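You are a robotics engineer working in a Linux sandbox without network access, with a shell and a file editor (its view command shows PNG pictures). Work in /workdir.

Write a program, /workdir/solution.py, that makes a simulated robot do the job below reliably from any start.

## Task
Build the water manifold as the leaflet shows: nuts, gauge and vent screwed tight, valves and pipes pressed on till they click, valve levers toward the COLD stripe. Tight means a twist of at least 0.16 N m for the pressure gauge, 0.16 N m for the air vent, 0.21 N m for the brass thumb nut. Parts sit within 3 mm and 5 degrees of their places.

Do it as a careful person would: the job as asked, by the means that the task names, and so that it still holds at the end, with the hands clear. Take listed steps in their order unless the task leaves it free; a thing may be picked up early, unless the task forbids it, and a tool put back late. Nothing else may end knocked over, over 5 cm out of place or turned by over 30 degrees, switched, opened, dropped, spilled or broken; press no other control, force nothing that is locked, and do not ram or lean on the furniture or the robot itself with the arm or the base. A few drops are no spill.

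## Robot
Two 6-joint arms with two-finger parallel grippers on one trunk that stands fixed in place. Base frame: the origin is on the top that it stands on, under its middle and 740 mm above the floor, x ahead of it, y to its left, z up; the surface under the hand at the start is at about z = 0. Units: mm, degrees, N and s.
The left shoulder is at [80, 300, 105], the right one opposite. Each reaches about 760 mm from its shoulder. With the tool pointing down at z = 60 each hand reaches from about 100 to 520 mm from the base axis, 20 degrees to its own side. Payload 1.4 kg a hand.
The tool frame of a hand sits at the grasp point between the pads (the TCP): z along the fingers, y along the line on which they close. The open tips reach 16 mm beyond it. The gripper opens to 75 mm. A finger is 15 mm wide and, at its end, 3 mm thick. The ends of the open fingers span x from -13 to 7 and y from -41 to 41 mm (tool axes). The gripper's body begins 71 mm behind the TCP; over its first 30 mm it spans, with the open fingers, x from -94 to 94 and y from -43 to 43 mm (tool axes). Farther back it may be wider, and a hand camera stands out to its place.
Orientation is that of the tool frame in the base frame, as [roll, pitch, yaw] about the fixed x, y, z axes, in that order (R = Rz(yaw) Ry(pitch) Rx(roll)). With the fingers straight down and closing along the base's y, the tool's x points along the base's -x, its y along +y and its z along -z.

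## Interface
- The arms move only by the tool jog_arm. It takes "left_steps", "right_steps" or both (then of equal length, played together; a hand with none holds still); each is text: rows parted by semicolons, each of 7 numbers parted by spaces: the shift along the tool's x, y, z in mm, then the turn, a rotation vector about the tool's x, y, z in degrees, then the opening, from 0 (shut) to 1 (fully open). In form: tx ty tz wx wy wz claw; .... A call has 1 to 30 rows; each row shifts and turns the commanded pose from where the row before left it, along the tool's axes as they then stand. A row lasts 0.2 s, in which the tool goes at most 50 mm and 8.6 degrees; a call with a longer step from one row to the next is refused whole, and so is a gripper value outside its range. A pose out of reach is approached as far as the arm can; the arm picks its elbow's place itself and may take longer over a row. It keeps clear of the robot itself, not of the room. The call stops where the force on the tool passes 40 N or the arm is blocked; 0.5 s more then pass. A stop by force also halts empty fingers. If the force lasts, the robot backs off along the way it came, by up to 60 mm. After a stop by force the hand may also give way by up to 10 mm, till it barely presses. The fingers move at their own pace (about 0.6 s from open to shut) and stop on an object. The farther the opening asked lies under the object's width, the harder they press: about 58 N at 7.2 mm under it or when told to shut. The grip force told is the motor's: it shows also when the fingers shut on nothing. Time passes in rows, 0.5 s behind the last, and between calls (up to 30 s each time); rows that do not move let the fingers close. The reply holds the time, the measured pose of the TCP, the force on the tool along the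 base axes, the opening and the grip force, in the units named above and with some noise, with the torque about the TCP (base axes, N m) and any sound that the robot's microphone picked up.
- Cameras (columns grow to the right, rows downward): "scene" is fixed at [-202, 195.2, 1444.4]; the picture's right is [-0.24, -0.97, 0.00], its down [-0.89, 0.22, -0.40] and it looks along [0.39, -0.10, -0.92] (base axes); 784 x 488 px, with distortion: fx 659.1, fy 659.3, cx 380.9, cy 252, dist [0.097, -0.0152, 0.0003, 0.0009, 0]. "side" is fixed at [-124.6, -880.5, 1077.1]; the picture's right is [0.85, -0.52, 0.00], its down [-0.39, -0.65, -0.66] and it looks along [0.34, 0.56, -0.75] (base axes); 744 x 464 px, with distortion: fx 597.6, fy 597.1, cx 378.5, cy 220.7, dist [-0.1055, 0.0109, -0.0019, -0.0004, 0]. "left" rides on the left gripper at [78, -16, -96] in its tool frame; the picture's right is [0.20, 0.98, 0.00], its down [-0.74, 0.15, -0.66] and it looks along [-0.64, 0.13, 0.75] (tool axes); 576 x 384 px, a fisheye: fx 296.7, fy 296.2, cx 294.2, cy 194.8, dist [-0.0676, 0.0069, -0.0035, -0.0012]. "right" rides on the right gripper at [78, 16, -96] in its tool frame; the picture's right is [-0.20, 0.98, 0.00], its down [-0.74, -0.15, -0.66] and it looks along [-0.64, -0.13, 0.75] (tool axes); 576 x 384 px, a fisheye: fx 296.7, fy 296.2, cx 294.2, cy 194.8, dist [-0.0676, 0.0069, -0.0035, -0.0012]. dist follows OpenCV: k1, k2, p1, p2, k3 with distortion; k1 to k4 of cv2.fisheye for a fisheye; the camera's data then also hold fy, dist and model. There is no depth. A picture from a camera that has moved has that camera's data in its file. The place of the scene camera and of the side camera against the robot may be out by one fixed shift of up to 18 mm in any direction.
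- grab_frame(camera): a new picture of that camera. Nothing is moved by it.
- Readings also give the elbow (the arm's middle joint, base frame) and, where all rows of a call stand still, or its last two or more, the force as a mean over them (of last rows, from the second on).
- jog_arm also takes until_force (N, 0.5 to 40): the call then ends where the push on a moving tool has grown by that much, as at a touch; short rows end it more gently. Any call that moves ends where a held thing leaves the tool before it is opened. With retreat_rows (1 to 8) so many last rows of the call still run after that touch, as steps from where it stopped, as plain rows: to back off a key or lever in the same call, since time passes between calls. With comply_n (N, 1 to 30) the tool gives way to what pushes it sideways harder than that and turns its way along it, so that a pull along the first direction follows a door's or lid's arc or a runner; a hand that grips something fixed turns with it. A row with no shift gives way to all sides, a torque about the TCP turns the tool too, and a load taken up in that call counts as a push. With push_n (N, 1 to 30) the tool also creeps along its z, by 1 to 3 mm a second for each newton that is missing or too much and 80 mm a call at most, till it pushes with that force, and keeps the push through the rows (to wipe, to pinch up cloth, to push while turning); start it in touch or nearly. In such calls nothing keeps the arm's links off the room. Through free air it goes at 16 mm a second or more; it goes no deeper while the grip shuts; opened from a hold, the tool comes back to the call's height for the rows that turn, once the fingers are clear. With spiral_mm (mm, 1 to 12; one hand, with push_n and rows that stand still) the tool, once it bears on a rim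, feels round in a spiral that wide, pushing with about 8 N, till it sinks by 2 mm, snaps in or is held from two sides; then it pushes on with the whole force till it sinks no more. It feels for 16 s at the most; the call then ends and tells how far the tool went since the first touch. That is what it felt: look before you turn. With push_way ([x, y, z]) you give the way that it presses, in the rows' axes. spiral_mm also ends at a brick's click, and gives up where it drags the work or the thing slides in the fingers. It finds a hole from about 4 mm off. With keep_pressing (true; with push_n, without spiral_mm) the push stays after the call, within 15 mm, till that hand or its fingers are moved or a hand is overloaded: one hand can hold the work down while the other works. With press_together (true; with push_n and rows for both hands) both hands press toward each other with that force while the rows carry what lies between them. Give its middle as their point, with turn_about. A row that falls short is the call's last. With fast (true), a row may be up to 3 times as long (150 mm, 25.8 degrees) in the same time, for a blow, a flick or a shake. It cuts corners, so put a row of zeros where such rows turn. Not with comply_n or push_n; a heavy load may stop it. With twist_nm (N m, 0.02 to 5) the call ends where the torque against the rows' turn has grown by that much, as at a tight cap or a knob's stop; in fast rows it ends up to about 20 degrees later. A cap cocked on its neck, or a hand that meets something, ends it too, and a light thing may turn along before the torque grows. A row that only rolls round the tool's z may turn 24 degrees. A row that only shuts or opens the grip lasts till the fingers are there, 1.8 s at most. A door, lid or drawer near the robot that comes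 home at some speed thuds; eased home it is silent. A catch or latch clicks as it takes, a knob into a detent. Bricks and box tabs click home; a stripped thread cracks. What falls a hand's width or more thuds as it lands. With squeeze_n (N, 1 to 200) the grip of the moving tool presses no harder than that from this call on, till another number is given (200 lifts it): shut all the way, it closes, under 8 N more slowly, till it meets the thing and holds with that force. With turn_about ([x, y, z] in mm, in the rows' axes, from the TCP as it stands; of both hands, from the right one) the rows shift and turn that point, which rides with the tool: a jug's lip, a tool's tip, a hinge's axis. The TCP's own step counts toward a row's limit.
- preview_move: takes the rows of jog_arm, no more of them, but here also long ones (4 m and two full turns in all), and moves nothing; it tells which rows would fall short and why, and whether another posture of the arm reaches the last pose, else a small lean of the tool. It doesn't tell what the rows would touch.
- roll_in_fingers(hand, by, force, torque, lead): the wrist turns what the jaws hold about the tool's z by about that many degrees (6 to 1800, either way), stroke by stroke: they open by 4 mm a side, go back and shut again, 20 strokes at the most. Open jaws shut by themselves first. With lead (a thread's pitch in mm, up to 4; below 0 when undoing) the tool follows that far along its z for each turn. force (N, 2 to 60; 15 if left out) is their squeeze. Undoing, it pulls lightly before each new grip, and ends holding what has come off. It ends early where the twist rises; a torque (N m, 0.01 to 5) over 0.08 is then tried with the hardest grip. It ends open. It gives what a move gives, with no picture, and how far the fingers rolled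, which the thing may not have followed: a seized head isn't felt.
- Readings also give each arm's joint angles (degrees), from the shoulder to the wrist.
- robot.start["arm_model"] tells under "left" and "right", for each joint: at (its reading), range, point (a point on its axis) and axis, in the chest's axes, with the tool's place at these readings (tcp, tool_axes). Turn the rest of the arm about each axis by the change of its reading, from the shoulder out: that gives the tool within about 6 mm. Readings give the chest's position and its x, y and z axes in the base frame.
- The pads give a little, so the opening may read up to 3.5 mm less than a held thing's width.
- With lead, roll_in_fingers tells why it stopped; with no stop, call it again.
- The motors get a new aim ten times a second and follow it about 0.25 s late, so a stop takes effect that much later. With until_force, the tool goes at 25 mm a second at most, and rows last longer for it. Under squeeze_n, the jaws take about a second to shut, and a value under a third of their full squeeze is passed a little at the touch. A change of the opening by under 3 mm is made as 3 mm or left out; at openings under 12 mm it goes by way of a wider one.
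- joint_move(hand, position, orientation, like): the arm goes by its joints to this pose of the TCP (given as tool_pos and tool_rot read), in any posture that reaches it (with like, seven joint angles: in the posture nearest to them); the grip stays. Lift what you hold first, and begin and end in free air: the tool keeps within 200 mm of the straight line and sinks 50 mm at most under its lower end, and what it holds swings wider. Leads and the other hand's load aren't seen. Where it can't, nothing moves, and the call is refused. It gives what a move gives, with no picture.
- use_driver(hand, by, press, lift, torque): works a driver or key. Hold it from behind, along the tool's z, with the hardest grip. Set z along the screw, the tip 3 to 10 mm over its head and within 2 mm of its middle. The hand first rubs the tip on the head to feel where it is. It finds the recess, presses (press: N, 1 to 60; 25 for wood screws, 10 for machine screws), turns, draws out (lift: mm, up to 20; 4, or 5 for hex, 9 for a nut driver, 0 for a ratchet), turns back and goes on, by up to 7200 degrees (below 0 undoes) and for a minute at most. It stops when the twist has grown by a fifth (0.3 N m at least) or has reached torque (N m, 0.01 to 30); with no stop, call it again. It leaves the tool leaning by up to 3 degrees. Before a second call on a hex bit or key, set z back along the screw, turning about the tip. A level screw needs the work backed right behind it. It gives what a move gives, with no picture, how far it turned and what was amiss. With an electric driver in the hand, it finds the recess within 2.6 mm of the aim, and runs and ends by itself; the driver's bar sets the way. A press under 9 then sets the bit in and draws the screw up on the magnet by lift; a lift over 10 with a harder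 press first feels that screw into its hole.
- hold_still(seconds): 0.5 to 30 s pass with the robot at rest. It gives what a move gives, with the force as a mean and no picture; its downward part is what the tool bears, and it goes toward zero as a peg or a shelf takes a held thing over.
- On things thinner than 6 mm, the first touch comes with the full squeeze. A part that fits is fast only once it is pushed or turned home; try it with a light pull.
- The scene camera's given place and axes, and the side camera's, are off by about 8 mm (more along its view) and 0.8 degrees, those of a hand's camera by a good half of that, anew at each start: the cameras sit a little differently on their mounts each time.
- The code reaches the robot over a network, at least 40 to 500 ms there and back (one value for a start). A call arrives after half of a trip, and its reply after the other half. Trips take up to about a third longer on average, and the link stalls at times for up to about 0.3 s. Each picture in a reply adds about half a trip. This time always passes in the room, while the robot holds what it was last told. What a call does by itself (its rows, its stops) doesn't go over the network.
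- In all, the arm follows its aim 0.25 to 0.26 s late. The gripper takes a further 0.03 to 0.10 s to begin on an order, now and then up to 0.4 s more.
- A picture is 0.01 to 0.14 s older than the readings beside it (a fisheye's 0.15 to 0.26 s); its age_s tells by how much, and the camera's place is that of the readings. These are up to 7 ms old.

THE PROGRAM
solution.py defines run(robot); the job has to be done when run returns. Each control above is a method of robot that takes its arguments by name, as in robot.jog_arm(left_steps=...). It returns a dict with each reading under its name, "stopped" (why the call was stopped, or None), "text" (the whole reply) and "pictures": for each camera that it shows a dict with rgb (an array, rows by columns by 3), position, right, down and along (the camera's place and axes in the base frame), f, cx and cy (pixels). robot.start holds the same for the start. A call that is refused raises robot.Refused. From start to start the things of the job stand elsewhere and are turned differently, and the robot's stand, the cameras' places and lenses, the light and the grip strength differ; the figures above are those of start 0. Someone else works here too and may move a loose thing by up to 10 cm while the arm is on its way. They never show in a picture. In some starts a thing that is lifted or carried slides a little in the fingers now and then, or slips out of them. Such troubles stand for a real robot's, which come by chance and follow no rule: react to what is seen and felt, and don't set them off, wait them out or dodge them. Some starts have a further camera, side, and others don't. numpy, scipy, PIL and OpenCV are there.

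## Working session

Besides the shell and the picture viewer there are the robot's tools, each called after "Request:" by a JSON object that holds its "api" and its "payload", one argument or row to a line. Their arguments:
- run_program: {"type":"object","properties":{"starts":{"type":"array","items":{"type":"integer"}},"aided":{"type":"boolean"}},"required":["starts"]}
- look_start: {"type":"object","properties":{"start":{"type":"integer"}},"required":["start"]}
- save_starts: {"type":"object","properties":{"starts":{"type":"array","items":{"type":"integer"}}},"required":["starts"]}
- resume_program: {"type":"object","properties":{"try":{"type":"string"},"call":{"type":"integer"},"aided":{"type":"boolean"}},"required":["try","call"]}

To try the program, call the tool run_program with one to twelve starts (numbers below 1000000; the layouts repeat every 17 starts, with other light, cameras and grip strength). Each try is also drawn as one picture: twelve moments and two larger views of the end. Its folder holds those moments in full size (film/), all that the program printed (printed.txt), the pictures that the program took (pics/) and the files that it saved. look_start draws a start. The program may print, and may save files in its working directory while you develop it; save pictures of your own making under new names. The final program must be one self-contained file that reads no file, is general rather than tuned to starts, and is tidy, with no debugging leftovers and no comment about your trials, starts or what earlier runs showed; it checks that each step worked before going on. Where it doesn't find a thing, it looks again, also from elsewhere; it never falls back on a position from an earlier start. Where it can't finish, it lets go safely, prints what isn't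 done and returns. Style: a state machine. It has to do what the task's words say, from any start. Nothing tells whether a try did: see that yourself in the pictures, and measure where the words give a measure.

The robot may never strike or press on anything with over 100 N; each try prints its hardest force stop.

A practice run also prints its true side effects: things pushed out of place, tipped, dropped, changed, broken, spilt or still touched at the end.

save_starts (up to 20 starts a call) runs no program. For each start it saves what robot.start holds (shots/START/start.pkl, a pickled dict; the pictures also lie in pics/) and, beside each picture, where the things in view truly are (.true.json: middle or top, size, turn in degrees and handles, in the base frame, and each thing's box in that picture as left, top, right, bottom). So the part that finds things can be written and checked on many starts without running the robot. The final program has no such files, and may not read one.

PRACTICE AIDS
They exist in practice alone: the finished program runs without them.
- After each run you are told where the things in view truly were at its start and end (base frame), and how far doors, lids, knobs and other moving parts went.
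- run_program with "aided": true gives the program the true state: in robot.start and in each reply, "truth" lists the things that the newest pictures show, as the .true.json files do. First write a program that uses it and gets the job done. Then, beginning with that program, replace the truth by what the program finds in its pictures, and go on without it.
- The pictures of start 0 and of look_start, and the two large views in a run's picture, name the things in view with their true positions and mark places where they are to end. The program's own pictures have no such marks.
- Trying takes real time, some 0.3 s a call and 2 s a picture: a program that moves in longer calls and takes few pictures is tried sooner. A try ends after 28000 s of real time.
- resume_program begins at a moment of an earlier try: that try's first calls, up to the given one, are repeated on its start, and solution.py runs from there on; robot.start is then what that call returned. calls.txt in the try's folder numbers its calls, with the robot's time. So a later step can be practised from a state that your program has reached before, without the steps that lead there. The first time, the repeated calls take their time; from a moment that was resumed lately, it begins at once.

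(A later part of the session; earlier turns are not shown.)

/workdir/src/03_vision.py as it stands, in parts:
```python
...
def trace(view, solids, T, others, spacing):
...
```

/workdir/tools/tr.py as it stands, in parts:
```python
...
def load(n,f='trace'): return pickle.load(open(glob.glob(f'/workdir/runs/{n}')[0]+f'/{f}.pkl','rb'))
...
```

```bash
cd /workdir && for n in 0 1 5 13; do echo == $n; cut -c1-260 runs/012_start$n/say.txt; done | head -190
```

```text
== 0
[23] left True [0.88, 0.79, 0.84, 0.79, 0.88] [318.72  36.8  -92.92]
[46] right True [0.83, 0.85, 0.84, 0.88, 0.96] [319.76  36.09 -92.55]
[55] red bar look 0.562564266876505
[55] red bar left grip 3 tilt 0.0 cpu 0.2
[68]  hover None width 25.7 F [ 0.5 -0.4 -5.5] held 0.62 526 grasp change [-1.4 -0.1 -1.5  0.2 -0.2  0.2]
[80]  offer held 0.61 [-0.2  0.1 -0.  -0.1 -0.2  0.1] plate 0.91 [ 1.7 -0.2 -0.9  0.2  0.  -0.1] miss [-0.5 -0.5  0.9] droop [ 0.03  0.84 -0.61  0.34  0.1  -0.04] tilt 0.0
[84]   try (0, 0) [-0.3 -1.1 30.9] [ 1.1 -3.  24.6] []
[90]   try [1.8 0. ] [-1.3  0.6 25.4] [ 1.3  1.4 18.9] []
[92]  laid [0.1 0.4 5.5 0.  0.2 0.2] [ 4.8 -5.7  2.7]
[97]  truth red banded manifold bar [ 9.7 37.4 41. ] -92.0 0 [14.0, 68.0]
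[102] blue bar look 1.666060269108687
[102] blue bar left grip 3 tilt 0.0 cpu 0.1
[117]  hover None width 25.7 F [-0.7  0.7 -7.2] held 0.63 512 grasp change [-0.4 -0.2 -1.3 -0.1 -0.1 -0.2]
[131]  offer held 0.59 [-0.   0.1 -0.1 -0.2 -0.   0.1] plate 0.71 [-0.3  1.   1.  -0.1  0.1 -0.1] miss [-0.6 -0.2  1.1] droop [-0.06  0.68 -0.27  0.04  0.11 -0.17] tilt 0.0
[134]   try (0, 0) [-0.8 -0.9 30.3] [-0.7 -1.  20.2] []
[136]  laid [ 0.5  0.6  0.4 -0.2  0.   0.1] [ 1.2 -0.7 -0.1]
[141]  truth blue banded manifold bar [  9.3 -37.7  41. ] -92.0 0 [14.0, 68.0]
[145] clamp look 0.8483390009781118
[145] clamp left grip 18 tilt 10.0 cpu 0.1
[165]  hover 1.1 width 21.1 F [-1.2  0.8 -2.3] held 0.79 139 grasp change [ 0.4  0.4 -0.2 -1.  -2.1  0.7]
[177]  offer held 0.8 [ 0.3  0.2  0.6 -0.5 -0.8  0.4] plate 0.66 [-0.1 -1.8  0.1 -0.2  0.2  0.1] miss [-0.3 -0.3  0.7] droop [ 0.06  0.54 -0.3  -0.15  0.09 -0.19] tilt 7.0
[184]   peck (0, 0) [ 0.3 -0.8 29.3] [ 0.3 -0.9 21.7] in []
[190]   peck (1.5, 0) [ 0.7 -0.6 29.2] [ 1.  -0.6 21.8] in []
[197]   peck (3, 0) [ 2.6 -1.  28.5] [ 3.  -1.2 21.6] in []
[202]   peck (-1.5, 0) [-2.3  0.3 28.1] [-2.6  0.1 22. ] in []
[208]   peck (-3, 0) [-3.3 -0.8 29.2] [-2.5 -1.2 22.2] in []
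[215]   peck (0, 1.5) [-0.6  0.6 27.6] [-1.   1.  21.9] in []
[222]   peck (0, 3) [-1.1  2.2 29.1] [-1.4  2.2 22. ] in []
[226]   peck (0, -1.5) [-0.2 -1.5 28.8] [-0.1 -2.3 22.1] in []
[231]   peck (0, -3) [-0.1 -2.6 28.8] [ 0.5 -3.2 22.1] in []
[244]   wiggle (4, 0) 3 3 [ 4.  -0.9 29.8] [ 2.7 -0.3 23.6] [ 1.6  1.5 17. ] []
[257]   wiggle (0, 4) 3 3 [-0.9  3.  28.2] [ 0.7  4.4 25.7] [ 1.4  2.9 19.2] []
[268]   wiggle (-4, 0) 2 3 [-4.  -0.7 28.9] [-4.2 -0.8 26.6] [-0.1  0.8 21.4] []
[279]   wiggle (0, -4) 2 2 [-0.3 -3.8 29.8] [-0.5 -4.4 26.8] [-3.2 -4.  22.2] []
[284]   try (0, 0) [-0.6 -0.2 30.3] [ 0.   0.1 18.9] []
[285]  laid [-0.2 -0.1  0.1  0.3  0.1 -0.1] [1.1 0.  3.1]
[290]  truth clamp bar [-128.1   -0.5   48. ] -93.0 0 [42.0, 54.0]
[296] nut look 61.49988041261955
[296] nut left grip 4 tilt 0.0 cpu 0.2
[308]  hover 0.4 width 26.7 F [ 0.9 -0.1 -2.5] held 0.73 58 grasp change [-1.1  0.2 -0.9 -0.3 -0.  -0. ]
[308]  arc -340.0 200
[318]  offer held 0.7 [-0.2  0.   0.2  0.   0.2 -0. ] plate 0.67 [ 0.5 -1.  -0.3 -0.2  0.1  0.3] miss [-0.6  0.5 -0.2] droop [ 0.06  0.95 -0.91  0.01  0.13 -0.09] tilt 0.0
[323]   peck (0, 0) [-0.1 -0.4 17.8] [ 0.1  0.3 10.4] in []
[328]   peck (1.5, 0) [ 0.8 -0.4 17.6] [ 0.5 -0.1 11.3] -- []
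[334]   peck (3, 0) [ 2.7 -1.2 17.1] [ 2.7 -0.1 12.1] -- []
[339]   peck (-1.5, 0) [-2.3  0.5 17. ] [-2.6  0.3 11.9] -- []
[343]   peck (-3, 0) [-4.  -0.2 17.2] [-3.7 -0.6 11.8] -- []
[350]   peck (0, 1.5) [ 0.1  1.5 16.9] [-0.1  0.9  7.7] in []
[354]   peck (0, 3) [-0.6  2.2 15.8] [0.  1.2 8.1] in []
[359]   peck (0, -1.5) [-0.1 -1.1 16. ] [-0.5 -1.  11.8] -- []
[363]   peck (0, -3) [-0.8 -2.8 16.8] [-1.5 -2.4 12. ] -- []
[370]   down [-0.1 -1.2 16.7] [ 0.1 -1.4 12. ] ([67.0, 81.0], 51.0, 0)
[382]   stroke 0 [(12.0, 0.23, -0.1), (12.2, 0.16, 0.6), (12.1, 0.04, 0.4), (6.6, 0.08, 0.5), (6.4, 0.17, 0.6)] [ 1.1 -0.8  6.5] ([61.0, 75.0], -148.0, 0)
[403]   stroke 1 [(6.5, 0.15, 0.2), (6.4, 0.18, 0.7), (6.3, 0.06, 0.5), (5.8, 0.11, 0.7), (5.9, 0.04, 0.6)] [1.9 2.1 6.1] ([60.0, 74.0], 9.0, 0)
[424]   stroke 2 [(6.0, 0.15, 0.1), (6.1, 0.19, 0.9), (5.7, 0.05, 0.4), (5.8, -0.01, 0.4), (5.3, 0.16, 0.8)] [1.4 1.4 5.5] ([60.0, 74.0], 171.0, 0)
[445]   stroke 3 [(5.1, 0.14, 0.2), (4.8, 0.12, 0.5), (4.8, 0.12, 0.8), (4.5, 0.01, 0.4), (4.0, 0.03, 0.6)] [1.7 1.5 4.1] ([59.0, 73.0], -30.0, 0)
[466]   stroke 4 [(3.9, 0.33, 0.3), (3.4, 0.21, 0.7), (3.0, 0.09, 0.6), (2.9, -0.0, 0.6), (2.6, -0.07, 0.5)] [1.7 1.2 2.5] ([58.0, 72.0], 140.0, 0)
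[487]   stroke 5 [(1.5, 0.21, 0.4), (1.4, 0.17, 0.7), (1.1, 0.08, 0.5), (1.1, 0.07, 0.7), (1.1, 0.0, 0.6)] [0.9 0.9 1.2] ([58.0, 72.0], -60.0, 0)
[508]   stroke 6 [(0.0, 0.26, 0.6), (-0.2, 0.36, 0.8), (-0.4, 0.08, 0.6), (-0.6, 0.01, 0.6), (-0.6, -0.19, 0.4)] [ 1.2 -0.1 -0.8] ([57.0, 71.0], 97.0, 0)
[532]   stroke 7 [(14.2, -0.29, -0.4, 'stops so far: 1, the hardest at 40 N'), (14.3, -0.35, 0.1, 'stops so far: 1, the hardest at 40 N'), (14.5, -0.11, 0.1, 'stops so far: 1, the hardest at 40 N'), (14.4, 0.05, -0.1, 'stops so far: 1, the hardest at 40 N'), (
[552]   stroke 8 [(6.5, -0.04, -0.1, 'stops so far: 1, the hardest at 40 N'), (6.2, -0.12, 0.0, 'stops so far: 1, the hardest at 40 N'), (6.0, -0.02, 0.1, 'stops so far: 1, the hardest at 40 N'), (5.8, 0.13, 0.3, 'stops so far: 1, the hardest at 40 N'), (5.5, 
[558]  truth brass thumb nut [-127.1    0.6   63. ] -109.0 0 [56.0, 70.0]
[567] gauge look None
[567] gauge right grip 12 tilt 0.0 cpu 0.2
[576]  hover None width 39.1 F [ 0.  -0.7 -2.2] held 0.55 124 grasp change [-0.1  0.1  0.5  0.4  0.2 -0. ]
[576]  arc -190.0 200
[591]  offer held 0.71 [-0.1 -0.1  0.1 -0.   0.2 -0.1] plate 0.69 [-0.3 -0.2 -0.2 -0.2  0.3  0.2] miss [-0.8 -0.5  0.2] droop [0. 0. 0. 0. 0. 0.] tilt 1.0
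[599]   down [-0.8  0.9 11.6] [-0.2  1.8  6.3] ([53.0, 89.0], -162.0, 1)
[610]   stroke 0 [(5.8, 0.17, 0.9, 'stops so far: 1, the hardest at 40 N'), (5.7, 0.09, 0.9, 'stops so far: 1, the hardest at 40 N'), (5.8, 0.1, 0.6, 'stops so far: 1, the hardest at 40 N'), (5.8, 0.24, 0.7, 'stops so far: 1, the hardest at 40 N'), (5.2, 0.35,
[631]   stroke 1 [(7.0, 0.15, 0.2, 'stops so far: 1, the hardest at 40 N'), (6.9, 0.03, 0.3, 'stops so far: 1, the hardest at 40 N'), (6.9, 0.09, 0.6, 'stops so far: 1, the hardest at 40 N'), (6.7, 0.2, 0.7, 'stops so far: 1, the hardest at 40 N'), (6.2, 0.38,
[652]   stroke 2 [(5.2, 0.05, -0.1, 'stops so far: 1, the hardest at 40 N'), (5.2, 0.12, 0.7, 'stops so far: 1, the hardest at 40 N'), (5.0, 0.11, 0.8, 'stops so far: 1, the hardest at 40 N'), (4.5, 0.09, 0.6, 'stops so far: 1, the hardest at 40 N'), (4.2, 0.2
[657]  truth pressure gauge [ 84.4 -38.1  68. ] -39.0 0 [51.0, 86.0]
[664] vent look 2.200948076958863
[664] vent right grip 23 tilt 24.0 cpu 0.7
[681]  hover 1.8 width 28.8 F [-0.1  1.5 -2.6] held 0.7 116 grasp change [-0.1  0.1 -1.5 -0.1  2.   0. ]
[690]  down None [ 1.9  0.7  0.7  0.2  0.1 -0.1] tilt 57.0 [-0.5  2.4  4.3]
[693] vent right grip 12 tilt 0.0 cpu 0.0
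[707]  hover 3.0 width 29.1 F [-0.4  0.8 -3. ] held 0.79 127 grasp change [-0.4  0.3 -1.4  0.9  0.2 -0. ]
[707]  arc -185.0 200
[718]  offer held 0.59 [ 0.3  0.1 -0.1  0.1 -0.4  0. ] plate 0.63 [-0.4  0.2  0.8 -0.4  0.4  0.1] miss [ 0.4  0.4 -1.3] droop [ 0.06 -0.14  0.09  0.03  0.06  0.12] tilt 1.0
[724]   down [-0.5  0.2 10.2] [-0.   0.8  6.6] ([53.0, 109.0], -58.0, 0)
[769]  roll [-0.   5.  -2.3] 29.1 ['stops so far: 1, the hardest at 40 N', 'fingers rolled: 243.0', 'strokes: 5', 'stopped: the arm has no room for the strokes'] ([52.0, 107.0], 59.0, 0)
[772]  jm [-0.2 -0.2  0.9 -0.  -0.3 -0.1] ['stops so far: 1, the hardest at 40 N']
== 1
[27] left True [0.93, 0.84, 0.86, 0.83, 0.92] [300.11  96.35 -89.69]
[52] right True [0.85, 0.85, 0.87, 0.93, 0.94] [301.87  95.48 -89.37]
[63] red bar look 0.7218310420628141
[63] red bar left grip 3 tilt 0.0 cpu 0.2
[79]  hover None width 25.8 F [-0.1 -0.6 -6.4] held 0.6 421 grasp change [-1.9 -0.1 -0.9  0.2 -0.2  0.2]
[92]  offer held 0.64 [-0.  -0.1 -0.   0.1 -0.   0.1] plate 0.94 [ 1.5 -0.1 -0.5  0.2 -0.  -0.2] miss [-0.8  0.7 -0.1] droop [-0.02  0.31 -0.25 -0.02  0.06 -0.04] tilt 1.0
[96]   try (0, 0) [ 0.7 -0.8 31.8] [ 0.8  0.5 21.6] []
[98]  laid [ 0.1 -0.4  2.9  0.1  0.4  0. ] [ 1.3  1.  -1.1]
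[103]  truth red banded manifold bar [ 9.6 36.8 41. ] -89.0 0 [14.0, 68.0]
[108] blue bar look 1.5398424770654555
[108] blue bar left grip 3 tilt 0.0 cpu 0.1
[123]  hover 1.3 width 25.8 F [ 0.4  0.2 -5.5] held 0.58 429 grasp change [-1.1 -0.  -0.6  0.  -0.4  0.2]
[132]  offer held 0.58 [-0.  -0.2 -0.   0.4 -0.1  0. ] plate 0.68 [ 1.1  0.7  0.4  0.3 -0.1 -0.1] miss [ 0.3 -0.1  1.7] droop [0. 0. 0. 0. 0. 0.] tilt 1.0
[136]   try (0, 0) [ 0.4  0.1 31.3] [ 0.4 -0.4 20.2] []
[138]  laid [-0.1 -0.4  0.8  0.1 -0.2  0.1] [ 3.8 -2.1  1.8]
[143]  truth blue banded manifold bar [  9.3 -38.2  41. ] -89.0 0 [14.0, 68.0]
[153] gauge look None
[153] gauge right grip 12 tilt 0.0 cpu 0.2
[173]  hover None width 37.8 F [ 0.4  0.8 -3.1] held 0.71 129 grasp change [ 1.5  0.1 -1.   0.7 -0.4  0.1]
[173]  arc -185.0 200
[188]  offer held 0.69 [ 0.   0.  -0.1  0.1 -0.1  0.1] plate 0.67 [ 0.4  0.  -0.8  0.3  0.1  0. ] miss [ 2.3 -0.4  0.3] droop [ 0.46  0.52  0.38  0.34 -0.1   0.03] tilt 1.0
[194]   down [ 1.2 -0.  12.5] [1.3 0.4 7.4] ([54.0, 89.0], -19.0, 0)
[231]  roll [ 0.2  0.3 -0.5] 38.6 ['fingers rolled: 234.0', 'strokes: 5', 'stopped: the arm has no room for the strokes'] ([52.0, 87.0], 108.0, 0)
[234]  jm [-5.5 -2.1  5.7  0.8 -1.9 -0. ] []
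[238] SETBACK the right arm was stopped: stopped in row 16 (right hand): the arm was blocked; the commanded pose is now the measured one
[243] blue pipe look 12.144378224665047
[243] blue pipe right grip 6 tilt 0.0 cpu 0.3
[262]  hover None width 35.8 F [-2.1 -1.3 -6.3] held 0.0 75 grasp change [-0. -0.  0.  0. -0.  0.]
[282]  down None [ -22.5 -279.    -1.6  -10.     1.4  -37.2] tilt 12.0 [ 2.6 -7.3  0. ]
[285] SETBACK the right arm does not reach
[292] red valve look 1.3879453928244398
[292] red valve left grip 68 tilt 35.0 cpu 0.9
[294] SETBACK the right arm was stopped: stopped in row 6 (right hand): the force on the tool passed its limit at 40 N (the readings are from after the stop); the commanded pose is now the measured one
[304] red pipe look None
[304] red pipe right grip 6 tilt 0.0 cpu 0.4
[318]  hover None width 13.7 F [-3.1 -0.4 -1.7] held 0.03 71 grasp change [ 0.  -0.   0.  -0.1 -0.  -0. ]
[332]  down None [-5.7  5.9  0.   1.5  0.3  0.1] tilt 0.0 [ 0.5 -1.6  4.4]
[336] red pipe left grip 7 tilt 10.0 cpu 0.0
[357]  hover 25.2 width 14.6 F [ 0.8  0.6 -2.1] held 0.75 100 grasp change [-0.9  0.  -1.2 -0.2 -0.7  0.1]
[369]  offer held 0.9 [-0.1 -0.  -0.   0.  -0.   0. ] plate 0.55 [ 0.7 -0.6  0.7  0.1  0.3  0.7] miss [ 0.2 -0.8 -0.9] droop [ 0.08  1.14 -1.03  0.29  0.1   0.1 ] tilt 9.0
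[373]   try (0, 0) [-0.5 -0.7 23.1] [ 0.6 -0.9  9.9] ['stops so far: 2, the hardest at 40 N']
[374]  down [ 0.6  0.2  2.3 -0.   0.1  0.2] [2.1 0.5 1.7] ['stops so far: 2, the hardest at 40 N']
[376]   press 4 [-1.3  1.  -1.5  0.2  0.5  0.2] [0.8 0.1 0. ] [-3.   1.  -3.8] ['stops so far: 2, the hardest at 40 N']
[377]   press 8 [-4.5  1.6 -8.4  0.4  1.5  0.3] [-1.9  0.  -0.7] [ 1.9 -1.6 -0.7] ['stops so far: 2, the hardest at 40 N']
[379]   press 12 [ -6.1   2.  -15.3   0.5   2.4   0.3] [-2.1  0.8 -0.7] [ 3.5 -2.9  0.4] ['stops so far: 2, the hardest at 40 N']
[380]   press 17 [ -4.6   2.2 -18.5   0.7   2.5   0.5] [-1.8  0.3  2.7] [ 2.9 -1.1 -3.2] ['stops so far: 2, the hardest at 40 N']
[381]   press 22 [ -4.5   2.1 -18.9   0.7   2.7   0.5] [-2.1  1.4  8.1] [ 0.6 -0.4 -9.3] ['stops so far: 2, the hardest at 40 N']
[383]   press 28 [ -4.4   2.1 -19.7   0.8   2.7   0.5] [-0.3  0.8 14.7] [  1.4  -0.2 -14.5] ['stops so far: 2, the hardest at 40 N']
[384]   press 34 [ -4.3   2.1 -20.1   0.8   2.8   0.3] [-2.9  1.1 18.8] [  0.4  -0.  -20.7] ['stops so far: 2, the hardest at 40 N']
[386]   pull [-0.1  1.1  7.4  0.1 -1.2  0.3] ['stops so far: 2, the hardest at 40 N']
[391]  truth red pipe tail [201.9 109.   49. ] -108.0 9 [7.0, 90.0]
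== 5
[24] left True [0.95, 0.92, 0.85, 0.87, 0.93] [380.48 115.93 -66.19]
[45] right True [0.8, 0.8, 0.81, 0.9, 0.91] [381.09 116.67 -66.13]
[57] red bar look 1.124399812258781
[57] red bar left grip 3 tilt 0.0 cpu 0.2
[71]  hover None width 25.9 F [ 1.   0.9 -5.9] held 0.63 467 grasp change [-0.7 -0.2 -1.5 -0.4 -0.1 -0.2]
[78]  offer held 0.64 [-0.1 -0.1 -0.   0.1 -0.1  0. ] plate 0.96 [ 2.3  1.1 -0.1  0.2 -0.1 -0.1] miss [-0.2  0.4  2.5] droop [0. 0. 0. 0. 0. 0.] tilt 0.0
[84]   try (0, 0) [-0.  -0.5 31.5] [-0.2 -0.3 23. ] []
[86]  laid [-0.6 -0.   1.7 -0.1 -0.   0. ] [ 1.3 -0.9 -0.7]
[90]  truth red banded manifold bar [10.4 38.1 41. ] -66.0 0 [14.0, 68.0]
[95] blue bar look 1.6427687328674754
[95] blue bar left grip 3 tilt 0.0 cpu 0.2
[107]  hover None width 25.9 F [-1.  -0.4 -5.7] held 0.63 492 grasp change [-0.1 -0.3 -1.8 -0.8 -0.3  0.1]
[118]  offer held 0.64 [-0.  -0.3 -0.1  0.7 -0.1  0. ] plate 0.67 [ 1.2  1.3  1.5 -0.1 -0.1 -0.1] miss [-0.4  0.8 -0.2] droop [ 0.06  0.48 -0.41  0.13  0.02  0.08] tilt 0.0
[121]   try (0, 0) [-0.8  0.4 30.2] [-0.5 -0.1 20.4] []
[123]  laid [-0.5  0.1 -0.2  0.1 -0.1 -0. ] [ 0.  -0.6 -1.4]
[127]  truth blue banded manifold bar [  8.8 -36.8  41. ] -66.0 0 [14.0, 68.0]
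[137] clamp look 5.415647694884263
[137] clamp left grip 5 tilt 21.0 cpu 0.1
[150]  hover 2.3 width 21.0 F [-1.7 -0.5 -1.6] held 0.91 107 grasp change [-0.4  0.2  3.2 -0.9 -0.8  0.3]
[160]  offer held 0.92 [-0.   0.   0.3  0.  -0.1  0. ] plate 0.6 [ 0.1 -0.7 -0.5 -0.   0.3 -0.2] miss [0.1 0.7 0.6] droop [ 0.27  0.14 -0.15  0.36  0.18  0.43] tilt 19.0
[168]   peck (0, 0) [ 0.5 -0.3 29.9] [ 0.2  0.  19.1] in []
[172]   peck (1.5, 0) [ 1.5 -0.8 28.6] [ 1.  -0.6 18.2] in []
[177]   peck (3, 0) [ 2.1 -0.5 29.1] [ 2.1 -0.5 23.1] -- []
[182]   peck (-1.5, 0) [-1.2 -0.9 29.8] [-1.7 -0.8 23.4] -- []
[186]   peck (-3, 0) [-3.2  0.1 29.3] [-3.6  0.4 23.6] -- []
[193]   peck (0, 1.5) [ 0.1  0.2 29. ] [ 0.2  1.6 19.8] in []
[198]   peck (0, 3) [-0.1  2.  29.2] [ 0.   3.7 23.4] -- []
[202]   peck (0, -1.5) [ 0.2 -0.8 29.6] [-0.1 -0.2 18.9] in []
[207]   peck (0, -3) [-0.2 -2.3 29.1] [-0.6 -2.2 23.7] -- []
[217]   wiggle (4, 0) 3 3 [ 3.6 -0.2 28.3] [ 3.2 -0.1 25.7] [ 4.2  1.3 23.3] []
[228]   wiggle (0, 4) 3 3 [-0.4  3.2 29.4] [ 0.8  4.7 23.7] [10.1  2.3 23.9] []
[239]   wiggle (-4, 0) 2 3 [-3.6  0.8 29.1] [-4.   0.8 24.7] [ 2.4 -1.4 24. ] []
[250]   wiggle (0, -4) 2 2 [ 0.8 -3.6 29.1] [ 0.2 -3.7 24.5] [ 5.8 -2.7 23.8] []
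[256]   try (0, 0) [-0.6 -0.6 29.2] [-0.3 -0.3 18.4] []
[258]  laid [-0.1  0.5 -0.2  0.2  0.2  0.1] [1.  1.  2.6]
[262]  truth clamp bar [-127.1   -0.3   48. ] -66.0 0 [42.0, 54.0]
[266] nut look 0.6964729508767235
[266] nut left grip 4 tilt 0.0 cpu 0.1
[275]  hover 0.5 width 26.9 F [ 0.8  0.  -1.9] held 0.86 62 grasp change [-1.2  0.1 -0.6 -0.3 -0.   0. ]
[275]  arc -340.0 200
[284]  offer held 0.72 [-0.1 -0.   0.1 -0.   0.1  0. ] plate 0.7 [ 0.4 -1.1 -0.7 -0.3  0.2 -0. ] miss [-0.4  1.  -0.5] droop [0.18 0.   0.07 0.03 0.1  0.28] tilt 0.0
[290]   down [-0.3  0.9 16.7] [ 0.   1.4 11.3] ([65.0, 80.0], -32.0, 1)
[322]  roll [-1.7  4.2  2.6] 26.9 ['fingers rolled: 235.0', 'strokes: 5', 'stopped: the arm has no room for the strokes'] ([61.0, 75.0], 97.0, 0)
[324]  jm [-2.2 -1.1  8.4  0.5 -1.2 -0.2] []
[328] SETBACK the left arm was stopped: stopped in row 15 (left hand): the held thing left the tool; the commanded pose is now the measured one
== 13
[24] left True [0.92, 0.85, 0.8, 0.88, 0.86] [236.53  13.48 -51.78]
[46] right True [0.79, 0.78, 0.8, 0.87, 0.9] [235.02  13.92 -51.85]
[56] red bar look 1.213215686521737
[56] red bar left grip 3 tilt 0.0 cpu 0.2
[70]  hover None width 25.7 F [-0.2  0.8 -6. ] held 0.62 500 grasp change [-0.6 -0.2 -1.8  0.2 -0.4  0.2]
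[81]  offer held 0.6 [-0.  0. -0.  0. -0. -0.] plate 0.93 [ 0.6 -0.  -0.7  0.1  0.  -0.1] miss [0.4 0.2 0.8] droop [ 0.08 -0.13  0.37 -0.05  0.03  0.08] tilt 0.0
[85]   try (0, 0) [-0.3  0.3 30.9] [-0.8  1.2 19.5] []
```

View /workdir/start0/pics/000_scene.png

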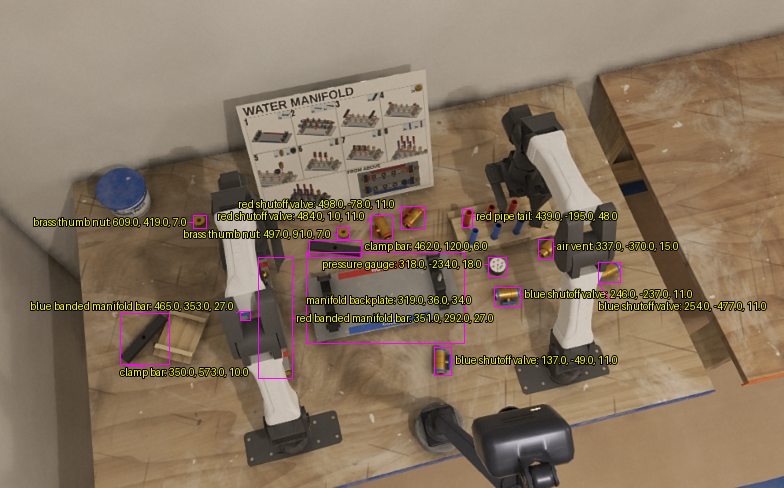

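```bash
cd /workdir && cut -c1-200 runs/012_start13/say.txt | sed -n 12,140p; cat runs/012_start13/calls.txt | sed -n 1,3p | cut -c1-200; python - <<'E'
import json
t=json.load(open('/workdir/shots/0/pics/000_scene.true.json'))
print(t.keys())
for x in t['things']: print(x)
E
```

```text
[108]  hover None width 25.7 F [-1.8 -0.5 -7.3] held 0.62 570 grasp change [-0.4 -0.2 -3.5  0.  -0.4 -0.2]
[119]  offer held 0.57 [-0.  -0.1 -0.1  0.1 -0.   0. ] plate 0.72 [-0.4  0.4 -0.2 -0.1 -0.2  0. ] miss [ 0.5 -0.1  0.9] droop [ 0.05  0.09  0.23 -0.03  0.02  0.1 ] tilt 10.0
[125]   try (0, 0) [ 0.6  0.6 29.8] [ 0.8 -0.1 20.5] []
[126]  laid [-0.   0.2  1.6 -0.2  0.   0.2] [ 0.6 -1.5  0.1]
[131]  truth blue banded manifold bar [  8.9 -37.4  41. ] -52.0 0 [14.0, 68.0]
[142] red valve look 1.8090765279488283
[142] red valve right grip 88 tilt 0.0 cpu 0.6
[159]  hover 2.5 width 37.1 F [-0.7 -2.4 -1.2] held 0.67 129 grasp change [-1.   0.  -1.4 -0.3 -0.  -0.7]
[168]  down None [-1.4 -0.1  0.8 -0.1 -0.2 -0. ] tilt 0.0 [ 0.4 -0.7  7. ]
[171] red valve right grip 122 tilt 35.0 cpu 0.5
[182]  hover 1.6 width 37.1 F [ 0.8 -0.4 -2. ] held 0.6 206 grasp change [ 1.3  0.1 -1.8 -1.   0.4 -0.6]
[192]  down None [-0.1 -0.2  3.1  0.1  0.2  0.3] tilt 55.0 [-0.4 -0.9  0.7]
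[195] red valve left grip 3 tilt 0.0 cpu 0.0
[214]  hover 3.1 width 24.2 F [ 0.   0.2 -2.7] held 0.7 132 grasp change [-0.3 -0.3 -1.3  0.4 -0.9 -1.2]
[220]  offer held 0.67 [ 0.4  0.  -0.4 -0.1 -0.   0.1] plate 0.62 [-1.  -1.  -0.6 -0.   0.1 -0. ] miss [ 0.4 -0.8 -1.4] droop [0. 0. 0. 0. 0. 0.] tilt 1.0
[225]   peck (0, 0) [ 0.8 -0.6 20.9] [-0.6 -0.6 13.7] in []
[230]   peck (1.5, 0) [ 2.2  0.1 21.6] [ 0.1 -0.2 13.6] in []
[235]   peck (3, 0) [ 3.8  0.1 21.9] [ 3.7  0.1 21.4] -- []
[241]   peck (-1.5, 0) [-1.2  0.6 21.4] [-0.3 -0.6 14.2] in []
[248]   peck (-3, 0) [-3.5 -0.1 22.9] [-0.8 -0.9 14.4] in []
[253]   peck (0, 1.5) [-0.5  1.1 23.5] [-0.2 -0.4 14.4] in []
[258]   peck (0, 3) [-0.7  2.9 23.4] [-0.4 -0.1 14.3] in []
[263]   peck (0, -1.5) [-0.8 -0.9 23.5] [-0.  -0.2 14.1] in []
[267]   peck (0, -3) [ 0.2 -2.3 23. ] [-0.8 -1.1 13.7] in []
[281]   wiggle (4, 0) 3 3 [ 2.9  0.6 22.1] [ 3.1  0.3 22. ] [ 2.2 -0.6 14.8] []
[292]   wiggle (0, 4) 3 3 [-0.1  3.  23.4] [ 0.3  2.8 21.7] [ 2.   0.8 15. ] []
[298]   try (0, 0) [-0.  -0.4 22.9] [ 1.4 -1.4 14.2] []
[300]  down [-0.1 -0.2  9.6  0.1 -0.4  0. ] [1.3 0.1 6.7] []
[301]   press 4 [-0.2  0.2  7.3  0.2 -0.2  0. ] [0.7 1.1 9.5] [ -1.8   0.6 -12.3] []
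[302]   press 8 [-0.4  0.5  6.8  0.3 -0.1  0. ] [ 0.5  1.9 11.8] [ -1.9   0.7 -16.1] []
[304]   press 12 [-0.5  0.6  5.5  0.3 -0.  -0.1] [ 1.5 -0.4 16.3] [ -2.1   0.4 -19. ] []
[305]   press 17 [-0.6  0.5  4.5  0.4  0.2 -0. ] [-1.   2.2 18.2] [ -1.8   1.8 -23.6] []
[306]   press 22 [-0.8  0.8  0.2  0.4  0.7  0.1] [ 0.7  1.  23.2] [ -3.3   3.4 -26. ] ['heard: snap']
[307]   pull [-0.5 -1.5  2.6 -0.2  0.5  0.1] []
[312]  truth red shutoff valve [-83.   31.8  76. ] -51.0 1 [48.0, 105.0]
[321] red pipe look 0.6692460646406219
[321] red pipe right grip 8 tilt 19.0 cpu 0.2
[335]  hover 1.1 width 14.4 F [-0.4 -0.5 -1.9] held 0.78 89 grasp change [-1.7 -0.3 -0.5  0.1 -0.5  0. ]
[342]  offer held 0.81 [-0.4 -0.1  0.2 -0.2  0.5  0.1] plate 0.57 [ 0.7  1.3  0.8 -0.1  0.2  0. ] miss [-0.2 -0.4  0.3] droop [0. 0. 0. 0. 0. 0.] tilt 20.0
[346]   peck (0, 0) [-0.2  0.6 20.2] [0.5 1.1 8. ] in []
[353]   peck (1.5, 0) [ 0.6  0.9 20.9] [ 1.7  2.5 16. ] -- []
[360]   peck (3, 0) [ 2.   0.5 22.7] [ 2.7  2.2 17.4] -- []
[365]   peck (-1.5, 0) [-0.9  0.1 21.8] [0.7 0.9 9.5] in []
[370]   peck (-3, 0) [-1.9 -0.  22.1] [-2.2  0.2 18.1] -- []
[374]   peck (0, 1.5) [-0.1  1.3 21.5] [0.3 2.  9.6] in []
[381]   peck (0, 3) [ 0.4  2.5 20.2] [ 0.2  2.9 16.2] -- []
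[388]   peck (0, -1.5) [-0.9 -0.7 21.8] [-0.8  1.3  9.3] in []
[395]   peck (0, -3) [-1.9 -3.3 22.6] [-1.4 -2.3 17.4] -- []
[409]   wiggle (4, 0) 3 3 [ 2.4  1.2 23.1] [ 4.3 -0.  17.9] [ 5.6 -1.6 17.4] []
[419]   wiggle (0, 4) 3 3 [ 0.3  3.5 21.2] [ 0.1  2.7 15.9] [ 0.8 -0.1  0.5] []
[427]   try (0, 0) [-1.1  0.7 23. ] [-0.4  0.9 11.6] []
[428]  down [ 0.   0.3  0.6  0.   0.5 -0. ] [2.3 3.3 1.7] []
[429]   press 4 [-0.6  0.2 -2.2  0.   0.7 -0.1] [1.3 1.5 2.9] [ -5.9 -12.8 -10.1] []
[430]   press 8 [-0.9 -0.1 -2.7 -0.   0.8 -0. ] [-0.1 -1.5  5.7] [ -5.8 -12.8 -13.9] []
[432]   press 12 [-1.2 -0.5 -3.5 -0.1  0.8 -0. ] [ 0.5 -0.5 10.6] [ -3.9  -8.7 -15. ] []
[433]   press 17 [-1.8 -0.5 -3.8 -0.1  0.9 -0.1] [ 1.1  2.8 15.8] [ -3.6  -7.2 -19.1] []
[434]   press 22 [-3.3 -0.5 -5.7 -0.2  1.3 -0.1] [-1.4 -2.7 17.2] [ -2.5  -6.1 -22.6] ['heard: snap']
[436]   pull [ 0.5  0.3 -2.  -0.   0.1 -0.2] []
[441]  truth red pipe tail [-83.7  37.5 123. ] -37.0 0 [83.0, 163.0]
[445] blue valve look 2.5865050499717785
[445] SETBACK no grip
[449] blue pipe look 2.622627256986899
[449] blue pipe right grip 7 tilt 10.0 cpu 0.2
[463]  hover 1.2 width 14.4 F [ 0.4 -1.1 -1.4] held 0.82 87 grasp change [-0.7 -0.3 -0.4 -0.  -0.  -0. ]
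[470]  offer held 0.88 [-0.4 -0.   0.3  0.   0.2  0. ] plate 0.52 [ 0.8  0.8  0.9 -0.1 -0.1 -0.1] miss [ 0.5 -0.6 -0.6] droop [0. 0. 0. 0. 0. 0.] tilt 10.0
[474]   try (0, 0) [ 0.6  0.2 20.1] [0.3 0.3 7.5] []
[475]  down [-0.1  0.3 -0.5 -0.1  0.3 -0.1] [1.2 5.9 2. ] []
[476]   press 4 [-2.4 -1.  -5.8 -0.5  0.9 -0.1] [ 0.4 -1.7 -0.9] [-0.1  1.2  0.4] []
[477]   press 8 [ -5.6  -1.3 -12.7  -0.6   2.2  -0.1] [ 0.4 -2.4 -0.1] [-0.   2.1 -0.1] []
[478]   press 12 [ -5.7  -1.5 -18.   -0.7   2.9  -0.1] [-0.2  0.1  3. ] [-0.9 -0.8 -3.4] []
[480]   press 17 [ -5.7  -1.4 -18.4  -0.7   2.9  -0.2] [1.7 2.6 9.7] [-0.5  0.1 -7.7] []
[481]   press 22 [ -5.7  -1.8 -18.9  -0.8   3.   -0.2] [-0.4  0.  13.1] [ -0.7  -0.7 -12.9] []
[482]   press 28 [ -5.8  -1.8 -19.4  -0.8   3.1  -0.2] [ 0.8  0.2 18.7] [ -0.9  -1.4 -19.1] []
[483]   press 34 [ -5.9  -1.6 -20.3  -0.8   3.2  -0.1] [-1.2 -0.4 23.8] [ -0.7  -1.3 -24.6] []
[485]   pull [ 1.3  0.5  6.  -0.1 -1.   0. ] []
[489]  truth red pipe tail [-84.3  36.7 123. ] -37.0 0 [83.0, 163.0]
[495] red valve look 2.421129519681364
[495] red valve right grip 106 tilt 0.0 cpu 0.7
[507]  hover 1.2 width 37.1 F [-0.2  0.  -1.9] held 0.66 127 grasp change [-0.   0.1 -0.9  0.1  0.6  0.8]
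[514]  down None [ 3.3  1.4 -2.   0.1 -0.3  0. ] tilt 1.0 [ 0.6 -0.1  6.1]
[517] red valve right grip 122 tilt 35.0 cpu 0.7
[536]  hover 5.5 width 37.1 F [-0.2 -0.4 -3.2] held 0.58 203 grasp change [ 0.2  0.   0.8 -0.6  0.2 -0. ]
[548]  down None [-1.5 -0.3  1.8  0.4  0.5  0.1] tilt 55.0 [0.  1.1 0.6]
[552] red valve left grip 45 tilt 0.0 cpu 0.0
[569]  hover None width 36.7 F [-0.1 -0.4 -2.6] held 0.71 178 grasp change [ 3.8 -0.3 -2.4  0.1  0.3 -1. ]
[575]  offer held 0.68 [ 0.3 -0.  -0.3 -0.5 -0.1 -0.3] plate 0.64 [ 1.3 -0.1 -1.   0.3 -0.4  0.1] miss [ 0.6 -0.6 -1.2] droop [0. 0. 0. 0. 0. 0.] tilt 0.0
[579]   try (0, 0) [ 0.3 -0.9 21.6] [-1.   1.  14.5] []
[580]  down [ 0.1  0.1 10.8 -0.   0.  -0.2] [ 3.4 -2.5  6.9] []
[582]   press 4 [ 0.3  0.1  8.  -0.  -0.1 -0.2] [ 2.7 -3.7 11.1] [ -8.5   9.5 -12.9] []
[583]   press 8 [ 0.1  0.   7.5 -0.  -0.2 -0.2] [ 0.1 -1.3 10.3] [ -6.8   7.6 -15.6] []
[584]   press 12 [ 0.1 -0.   6.5 -0.  -0.3 -0.2] [ 2.2 -1.8 16.8] [ -5.    5.3 -17.8] []
[585]   press 17 [-0.  -0.2  5.8  0.1 -0.3 -0.2] [-0.6 -0.9 18.5] [ -3.9   4.6 -21.9] []
[586]   press 22 [ 0.4 -0.5  3.6 -0.  -0.2 -0.3] [-0.5 -0.2 21. ] [ -4.1   4.5 -25.6] []
[588]   press 28 [ 0.2 -0.5  0.4 -0.  -0.1 -0.2] [-1.2 -0.4 26.1] [ -2.3   1.9 -28.5] ['heard: snap']
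[589]   pull [-1.4 -0.1  3.3  0.1 -0.1 -0.3] []
[593]  truth red shutoff valve [-28.   30.8  76. ] -52.0 1 [48.0, 104.0]
[602] red pipe look 0.3777723589473497
[602] red pipe right grip 8 tilt 19.0 cpu 0.2
[615]  hover 3.3 width 14.8 F [-0.1  0.1 -2. ] held 0.72 105 grasp change [-1.6 -0.4 -1.8  0.   0.   0.2]
[626]  offer held 0.78 [ 0.1  0.  -0.1 -0.2  0.1  0.1] plate 0.5 [ 0.7  0.8 -0.2  0.1  0.   0.2] miss [-1.1  0.5  0.5] droop [-0.06  0.21 -0.48  0.4  -0.03  0.05] tilt 20.0
[632]   try (0, 0) [-1.6  0.1 21.5] [-0.9  1.   8.2] []
[633]  down [ 0.3 -0.4  0.8 -0.   0.  -0.1] [2.2 2.4 0.9] []
[634]   press 4 [-0.3 -0.4 -1.3 -0.   0.1 -0. ] [-0.1 -0.3  2.3] [-1.2 -0.7 -2.8] []
[636]   press 8 [-0.7 -0.4 -1.8 -0.   0.2 -0. ] [-1.1 -1.   6.7] [-0.8 -0.3 -6.3] []
[637]   press 12 [-1.1 -1.1 -2.2 -0.2  0.2 -0.1] [ 2.   3.5 13.2] [ 1.   1.7 -8.7] []
[638]   press 17 [-2.4 -0.8 -3.3 -0.1  0.8 -0. ] [-1.  -3.6 13.3] [ -2.4  -3.2 -16.8] []
[639]   press 22 [-2.8 -0.9 -4.1 -0.1  1.  -0.2] [-0.9 -1.6 18.1] [ -3.   -4.  -22.1] []
[640]   press 28 [-5.7 -1.1 -8.6 -0.1  1.9 -0.2] [-0.9 -1.6 21.2] [ -2.1  -3.2 -25.8] []
[642]   press 34 [ -5.8  -1.2 -11.7  -0.1   2.1  -0.2] [ 1.6  2.3 29.6] [ -0.8  -0.7 -28.9] ['heard: snap']
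[643]   pull [ 0.7 -0.1 -1.6  0.1 -0.1 -0.3] []
[648]  truth red pipe tail [-84.3  36.7 123. ] -37.0 0 [83.0, 163.0]
1 3.0 s jog_arm
2 6.1 s jog_arm
3 9.7 s jog_arm
dict_keys(['time_s', 'things'])
{'name': 'manifold backplate', 'centre': [319.0, 36.0, 34.0], 'size': [340.0, 156.0, 67.0], 'yaw': -92.0, 'tilt': 0, 'foot_top_z': [0.0, 67.0], 'box': [306, 252, 464, 343]}
{'name': 'red banded manifold bar', 'centre': [351.0, 292.0, 27.0], 'size': [326.0, 30.0, 54.0], 'yaw': 1.0, 'tilt': 0, 'foot_top_z': [0.0, 54.0], 'box': [258, 257, 292, 378]}
{'name': 'blue banded manifold bar', 'centre': [465.0, 353.0, 27.0], 'size': [326.0, 30.0, 54.0], 'yaw': -3.0, 'tilt': 0, 'foot_top_z': [0.0, 54.0], 'box': [240, 311, 250, 320]}
{'name': 'clamp bar', 'centre': [350.0, 573.0, 10.0], 'size': [22.0, 122.0, 12.0], 'yaw': -142.0, 'tilt': 7, 'foot_top_z': [0.0, 20.0], 'box': [120, 313, 169, 364]}
{'name': 'clamp bar', 'centre': [462.0, 120.0, 6.0], 'size': [22.0, 122.0, 12.0], 'yaw': -22.0, 'tilt': 0, 'foot_top_z': [0.0, 12.0], 'box': [309, 240, 361, 257]}
{'name': 'brass thumb nut', 'centre': [609.0, 419.0, 7.0], 'size': [28.0, 28.0, 14.0], 'yaw': -86.0, 'tilt': 0, 'foot_top_z': [0.0, 14.0], 'box': [193, 215, 206, 228]}
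{'name': 'brass thumb nut', 'centre': [497.0, 91.0, 7.0], 'size': [28.0, 28.0, 14.0], 'yaw': 31.0, 'tilt': 0, 'foot_top_z': [0.0, 14.0], 'box': [337, 227, 349, 239]}
{'name': 'pressure gauge', 'centre': [318.0, -234.0, 18.0], 'size': [40.0, 40.0, 35.0], 'yaw': -51.0, 'tilt': 0, 'foot_top_z': [0.0, 35.0], 'box': [488, 257, 506, 276]}
{'name': 'air vent', 'centre': [337.0, -370.0, 15.0], 'size': [30.0, 30.0, 55.0], 'yaw': 118.0, 'tilt': 90, 'foot_top_z': [0.0, 30.0], 'box': [538, 239, 553, 259]}
{'name': 'red shutoff valve', 'centre': [484.0, 1.0, 11.0], 'size': [25.0, 38.0, 56.0], 'yaw': 99.0, 'tilt': 90, 'foot_top_z': [-5.0, 27.0], 'box': [371, 215, 392, 240]}
{'name': 'red shutoff valve', 'centre': [498.0, -78.0, 11.0], 'size': [25.0, 38.0, 56.0], 'yaw': 36.0, 'tilt': 90, 'foot_top_z': [-5.0, 27.0], 'box': [401, 206, 424, 229]}
{'name': 'red shutoff valve', 'centre': [543.0, -433.0, 11.0], 'size': [25.0, 38.0, 56.0], 'yaw': 8.0, 'tilt': 90, 'foot_top_z': [-5.0, 27.0]}
{'name': 'blue shutoff valve', 'centre': [246.0, -237.0, 11.0], 'size': [25.0, 38.0, 56.0], 'yaw': 174.0, 'tilt': 90, 'foot_top_z': [-5.0, 27.0], 'box': [494, 287, 520, 306]}
{'name': 'blue shutoff valve', 'centre': [137.0, -49.0, 11.0], 'size': [25.0, 38.0, 56.0], 'yaw': -108.0, 'tilt': 90, 'foot_top_z': [-5.0, 27.0], 'box': [434, 347, 451, 375]}
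{'name': 'blue shutoff valve', 'centre': [254.0, -477.0, 11.0], 'size': [25.0, 38.0, 56.0], 'yaw': 13.0, 'tilt': 90, 'foot_top_z': [-5.0, 27.0], 'box': [598, 262, 620, 282]}
{'name': 'red pipe tail', 'centre': [439.0, -195.0, 48.0], 'size': [16.0, 16.0, 80.0], 'yaw': -90.0, 'tilt': 0, 'foot_top_z': [8.0, 88.0], 'box': [462, 209, 472, 227]}
```

```bash
cd /workdir/tools && python - <<'E'
import pickle,glob,collections,re
c=collections.Counter()
for f in glob.glob('/workdir/runs/*/trace.pkl'):
    try: T=pickle.load(open(f,'rb'))
    except Exception as e: continue
    for e in T:
        for l in (e.get('text') or '').split('\n'):
            if l and not l.startswith(('left_','right_','chest','time_s')): c[re.sub(r'[-\d.]+','#',l)[:220]]+=1
for k,v in c.most_common(30): print(v,k)
T=pickle.load(open('/workdir/runs/012_start13/trace.pkl','rb'))
print([e['text'] for e in T if 'snap' in e['text']][0])
import numpy as np
print(np.diff([e['t'] for e in T])[:60].round(2))
E
sed -n 1,12p /workdir/runs/012_start13/calls.txt; cat /workdir/runs/012_start13/printed.txt | head -30
```

```text
1439 left joints allow a turn about the tool's z of: [#, #]
1262 right joints allow a turn about the tool's z of: [#, #]
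249 stops so far: #, the hardest at # N
22 stops so far: #
5 heard: snap
5 fingers rolled: #
5 strokes: #
4 right hand out of reach, approached as far as the arm can: row # (row #: joint # at its end (# is at the shoulder); short by # mm and # degrees)
3 stopped: the arm has no room for the strokes
2 right hand out of reach, approached as far as the arm can: row # (row #: the arm can't take that pose from this posture; short by # mm and # degrees)
2 stopped in row # (right hand): the force on the tool passed its limit at # N (the readings are from after the stop); the commanded pose is now the measured one
2 stopped in row # (right hand): the arm was blocked; the commanded pose is now the measured one
2 stopped: the grip shut on nothing
2 stopped in row # (left hand): the force on the tool passed its limit at # N (the readings are from after the stop); the commanded pose is now the measured one
1 heard: thud
1 heard: thud, thud
1 stopped in row # (left hand): the held thing left the tool; the commanded pose is now the measured one
time_s: 305.9
left_tool_pos: [211.6, 99.4, 95.8]
left_tool_rot: [179.9, -2.0, -142.0]
left_wrist_force: [0.7, 1.0, 23.2]
left_moment: [0.05, -0.14, -0.02]
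left_grip_width: 24.2
left_finger_force: 55.6
left_joint angles: [41.7, -2.9, 0.0, 114.5, 68.9, 88.0, 79.7]
left_elbow: [65.1, 295.9, 369.0]
right_tool_pos: [310.6, -299.8, 634.3]
right_tool_rot: [0.4, 45.0, 0.0]
right_wrist_force: [0.1, 0.1, 1.2]
right_moment: [-0.04, 0.02, -0.03]
right_grip_width: 64.4
right_finger_force: 0.1
right_joint angles: [0.8, -35.2, 0.0, 95.2, -14.9, 91.0, -0.6]
right_elbow: [-72.1, -302.1, 321.0]
left joints allow a turn about the tool's z of: [210.0, -30.0]
chest position: [0.0, -0.2, 105.1]
chest axes: [[1.0, 0.0, 0.0002], [0.0, 1.0, 0.0001], [-0.0002, -0.0001, 1.0]]
heard: snap
[3.1 3.6 1.1 2.2 1.1 2.1 1.1 2.2 1.  2.2 1.1 4.7 3.2 1.1 1.7 1.1 2.7 1.1
 2.  1.1 1.9 1.1 4.7 4.8 1.1 5.6 1.1 2.5 1.4 1.  1.2 1.  3.9 1.  2.2 2.2
 2.2 2.2 1.4 1.6 1.  1.  1.4 1.1 3.2 1.  4.7 1.1 2.4 1.4 1.  1.2 1.  5.3
 1.1 2.2 2.2 2.2 2.1 1.4]
1 3.0 s jog_arm
2 6.1 s jog_arm
3 9.7 s jog_arm
4 10.8 s hold_still
5 10.9 s grab_frame
6 13.0 s jog_arm
7 14.1 s hold_still
8 14.1 s grab_frame
9 16.2 s jog_arm
10 17.3 s hold_still
11 17.4 s grab_frame
12 19.5 s jog_arm
```

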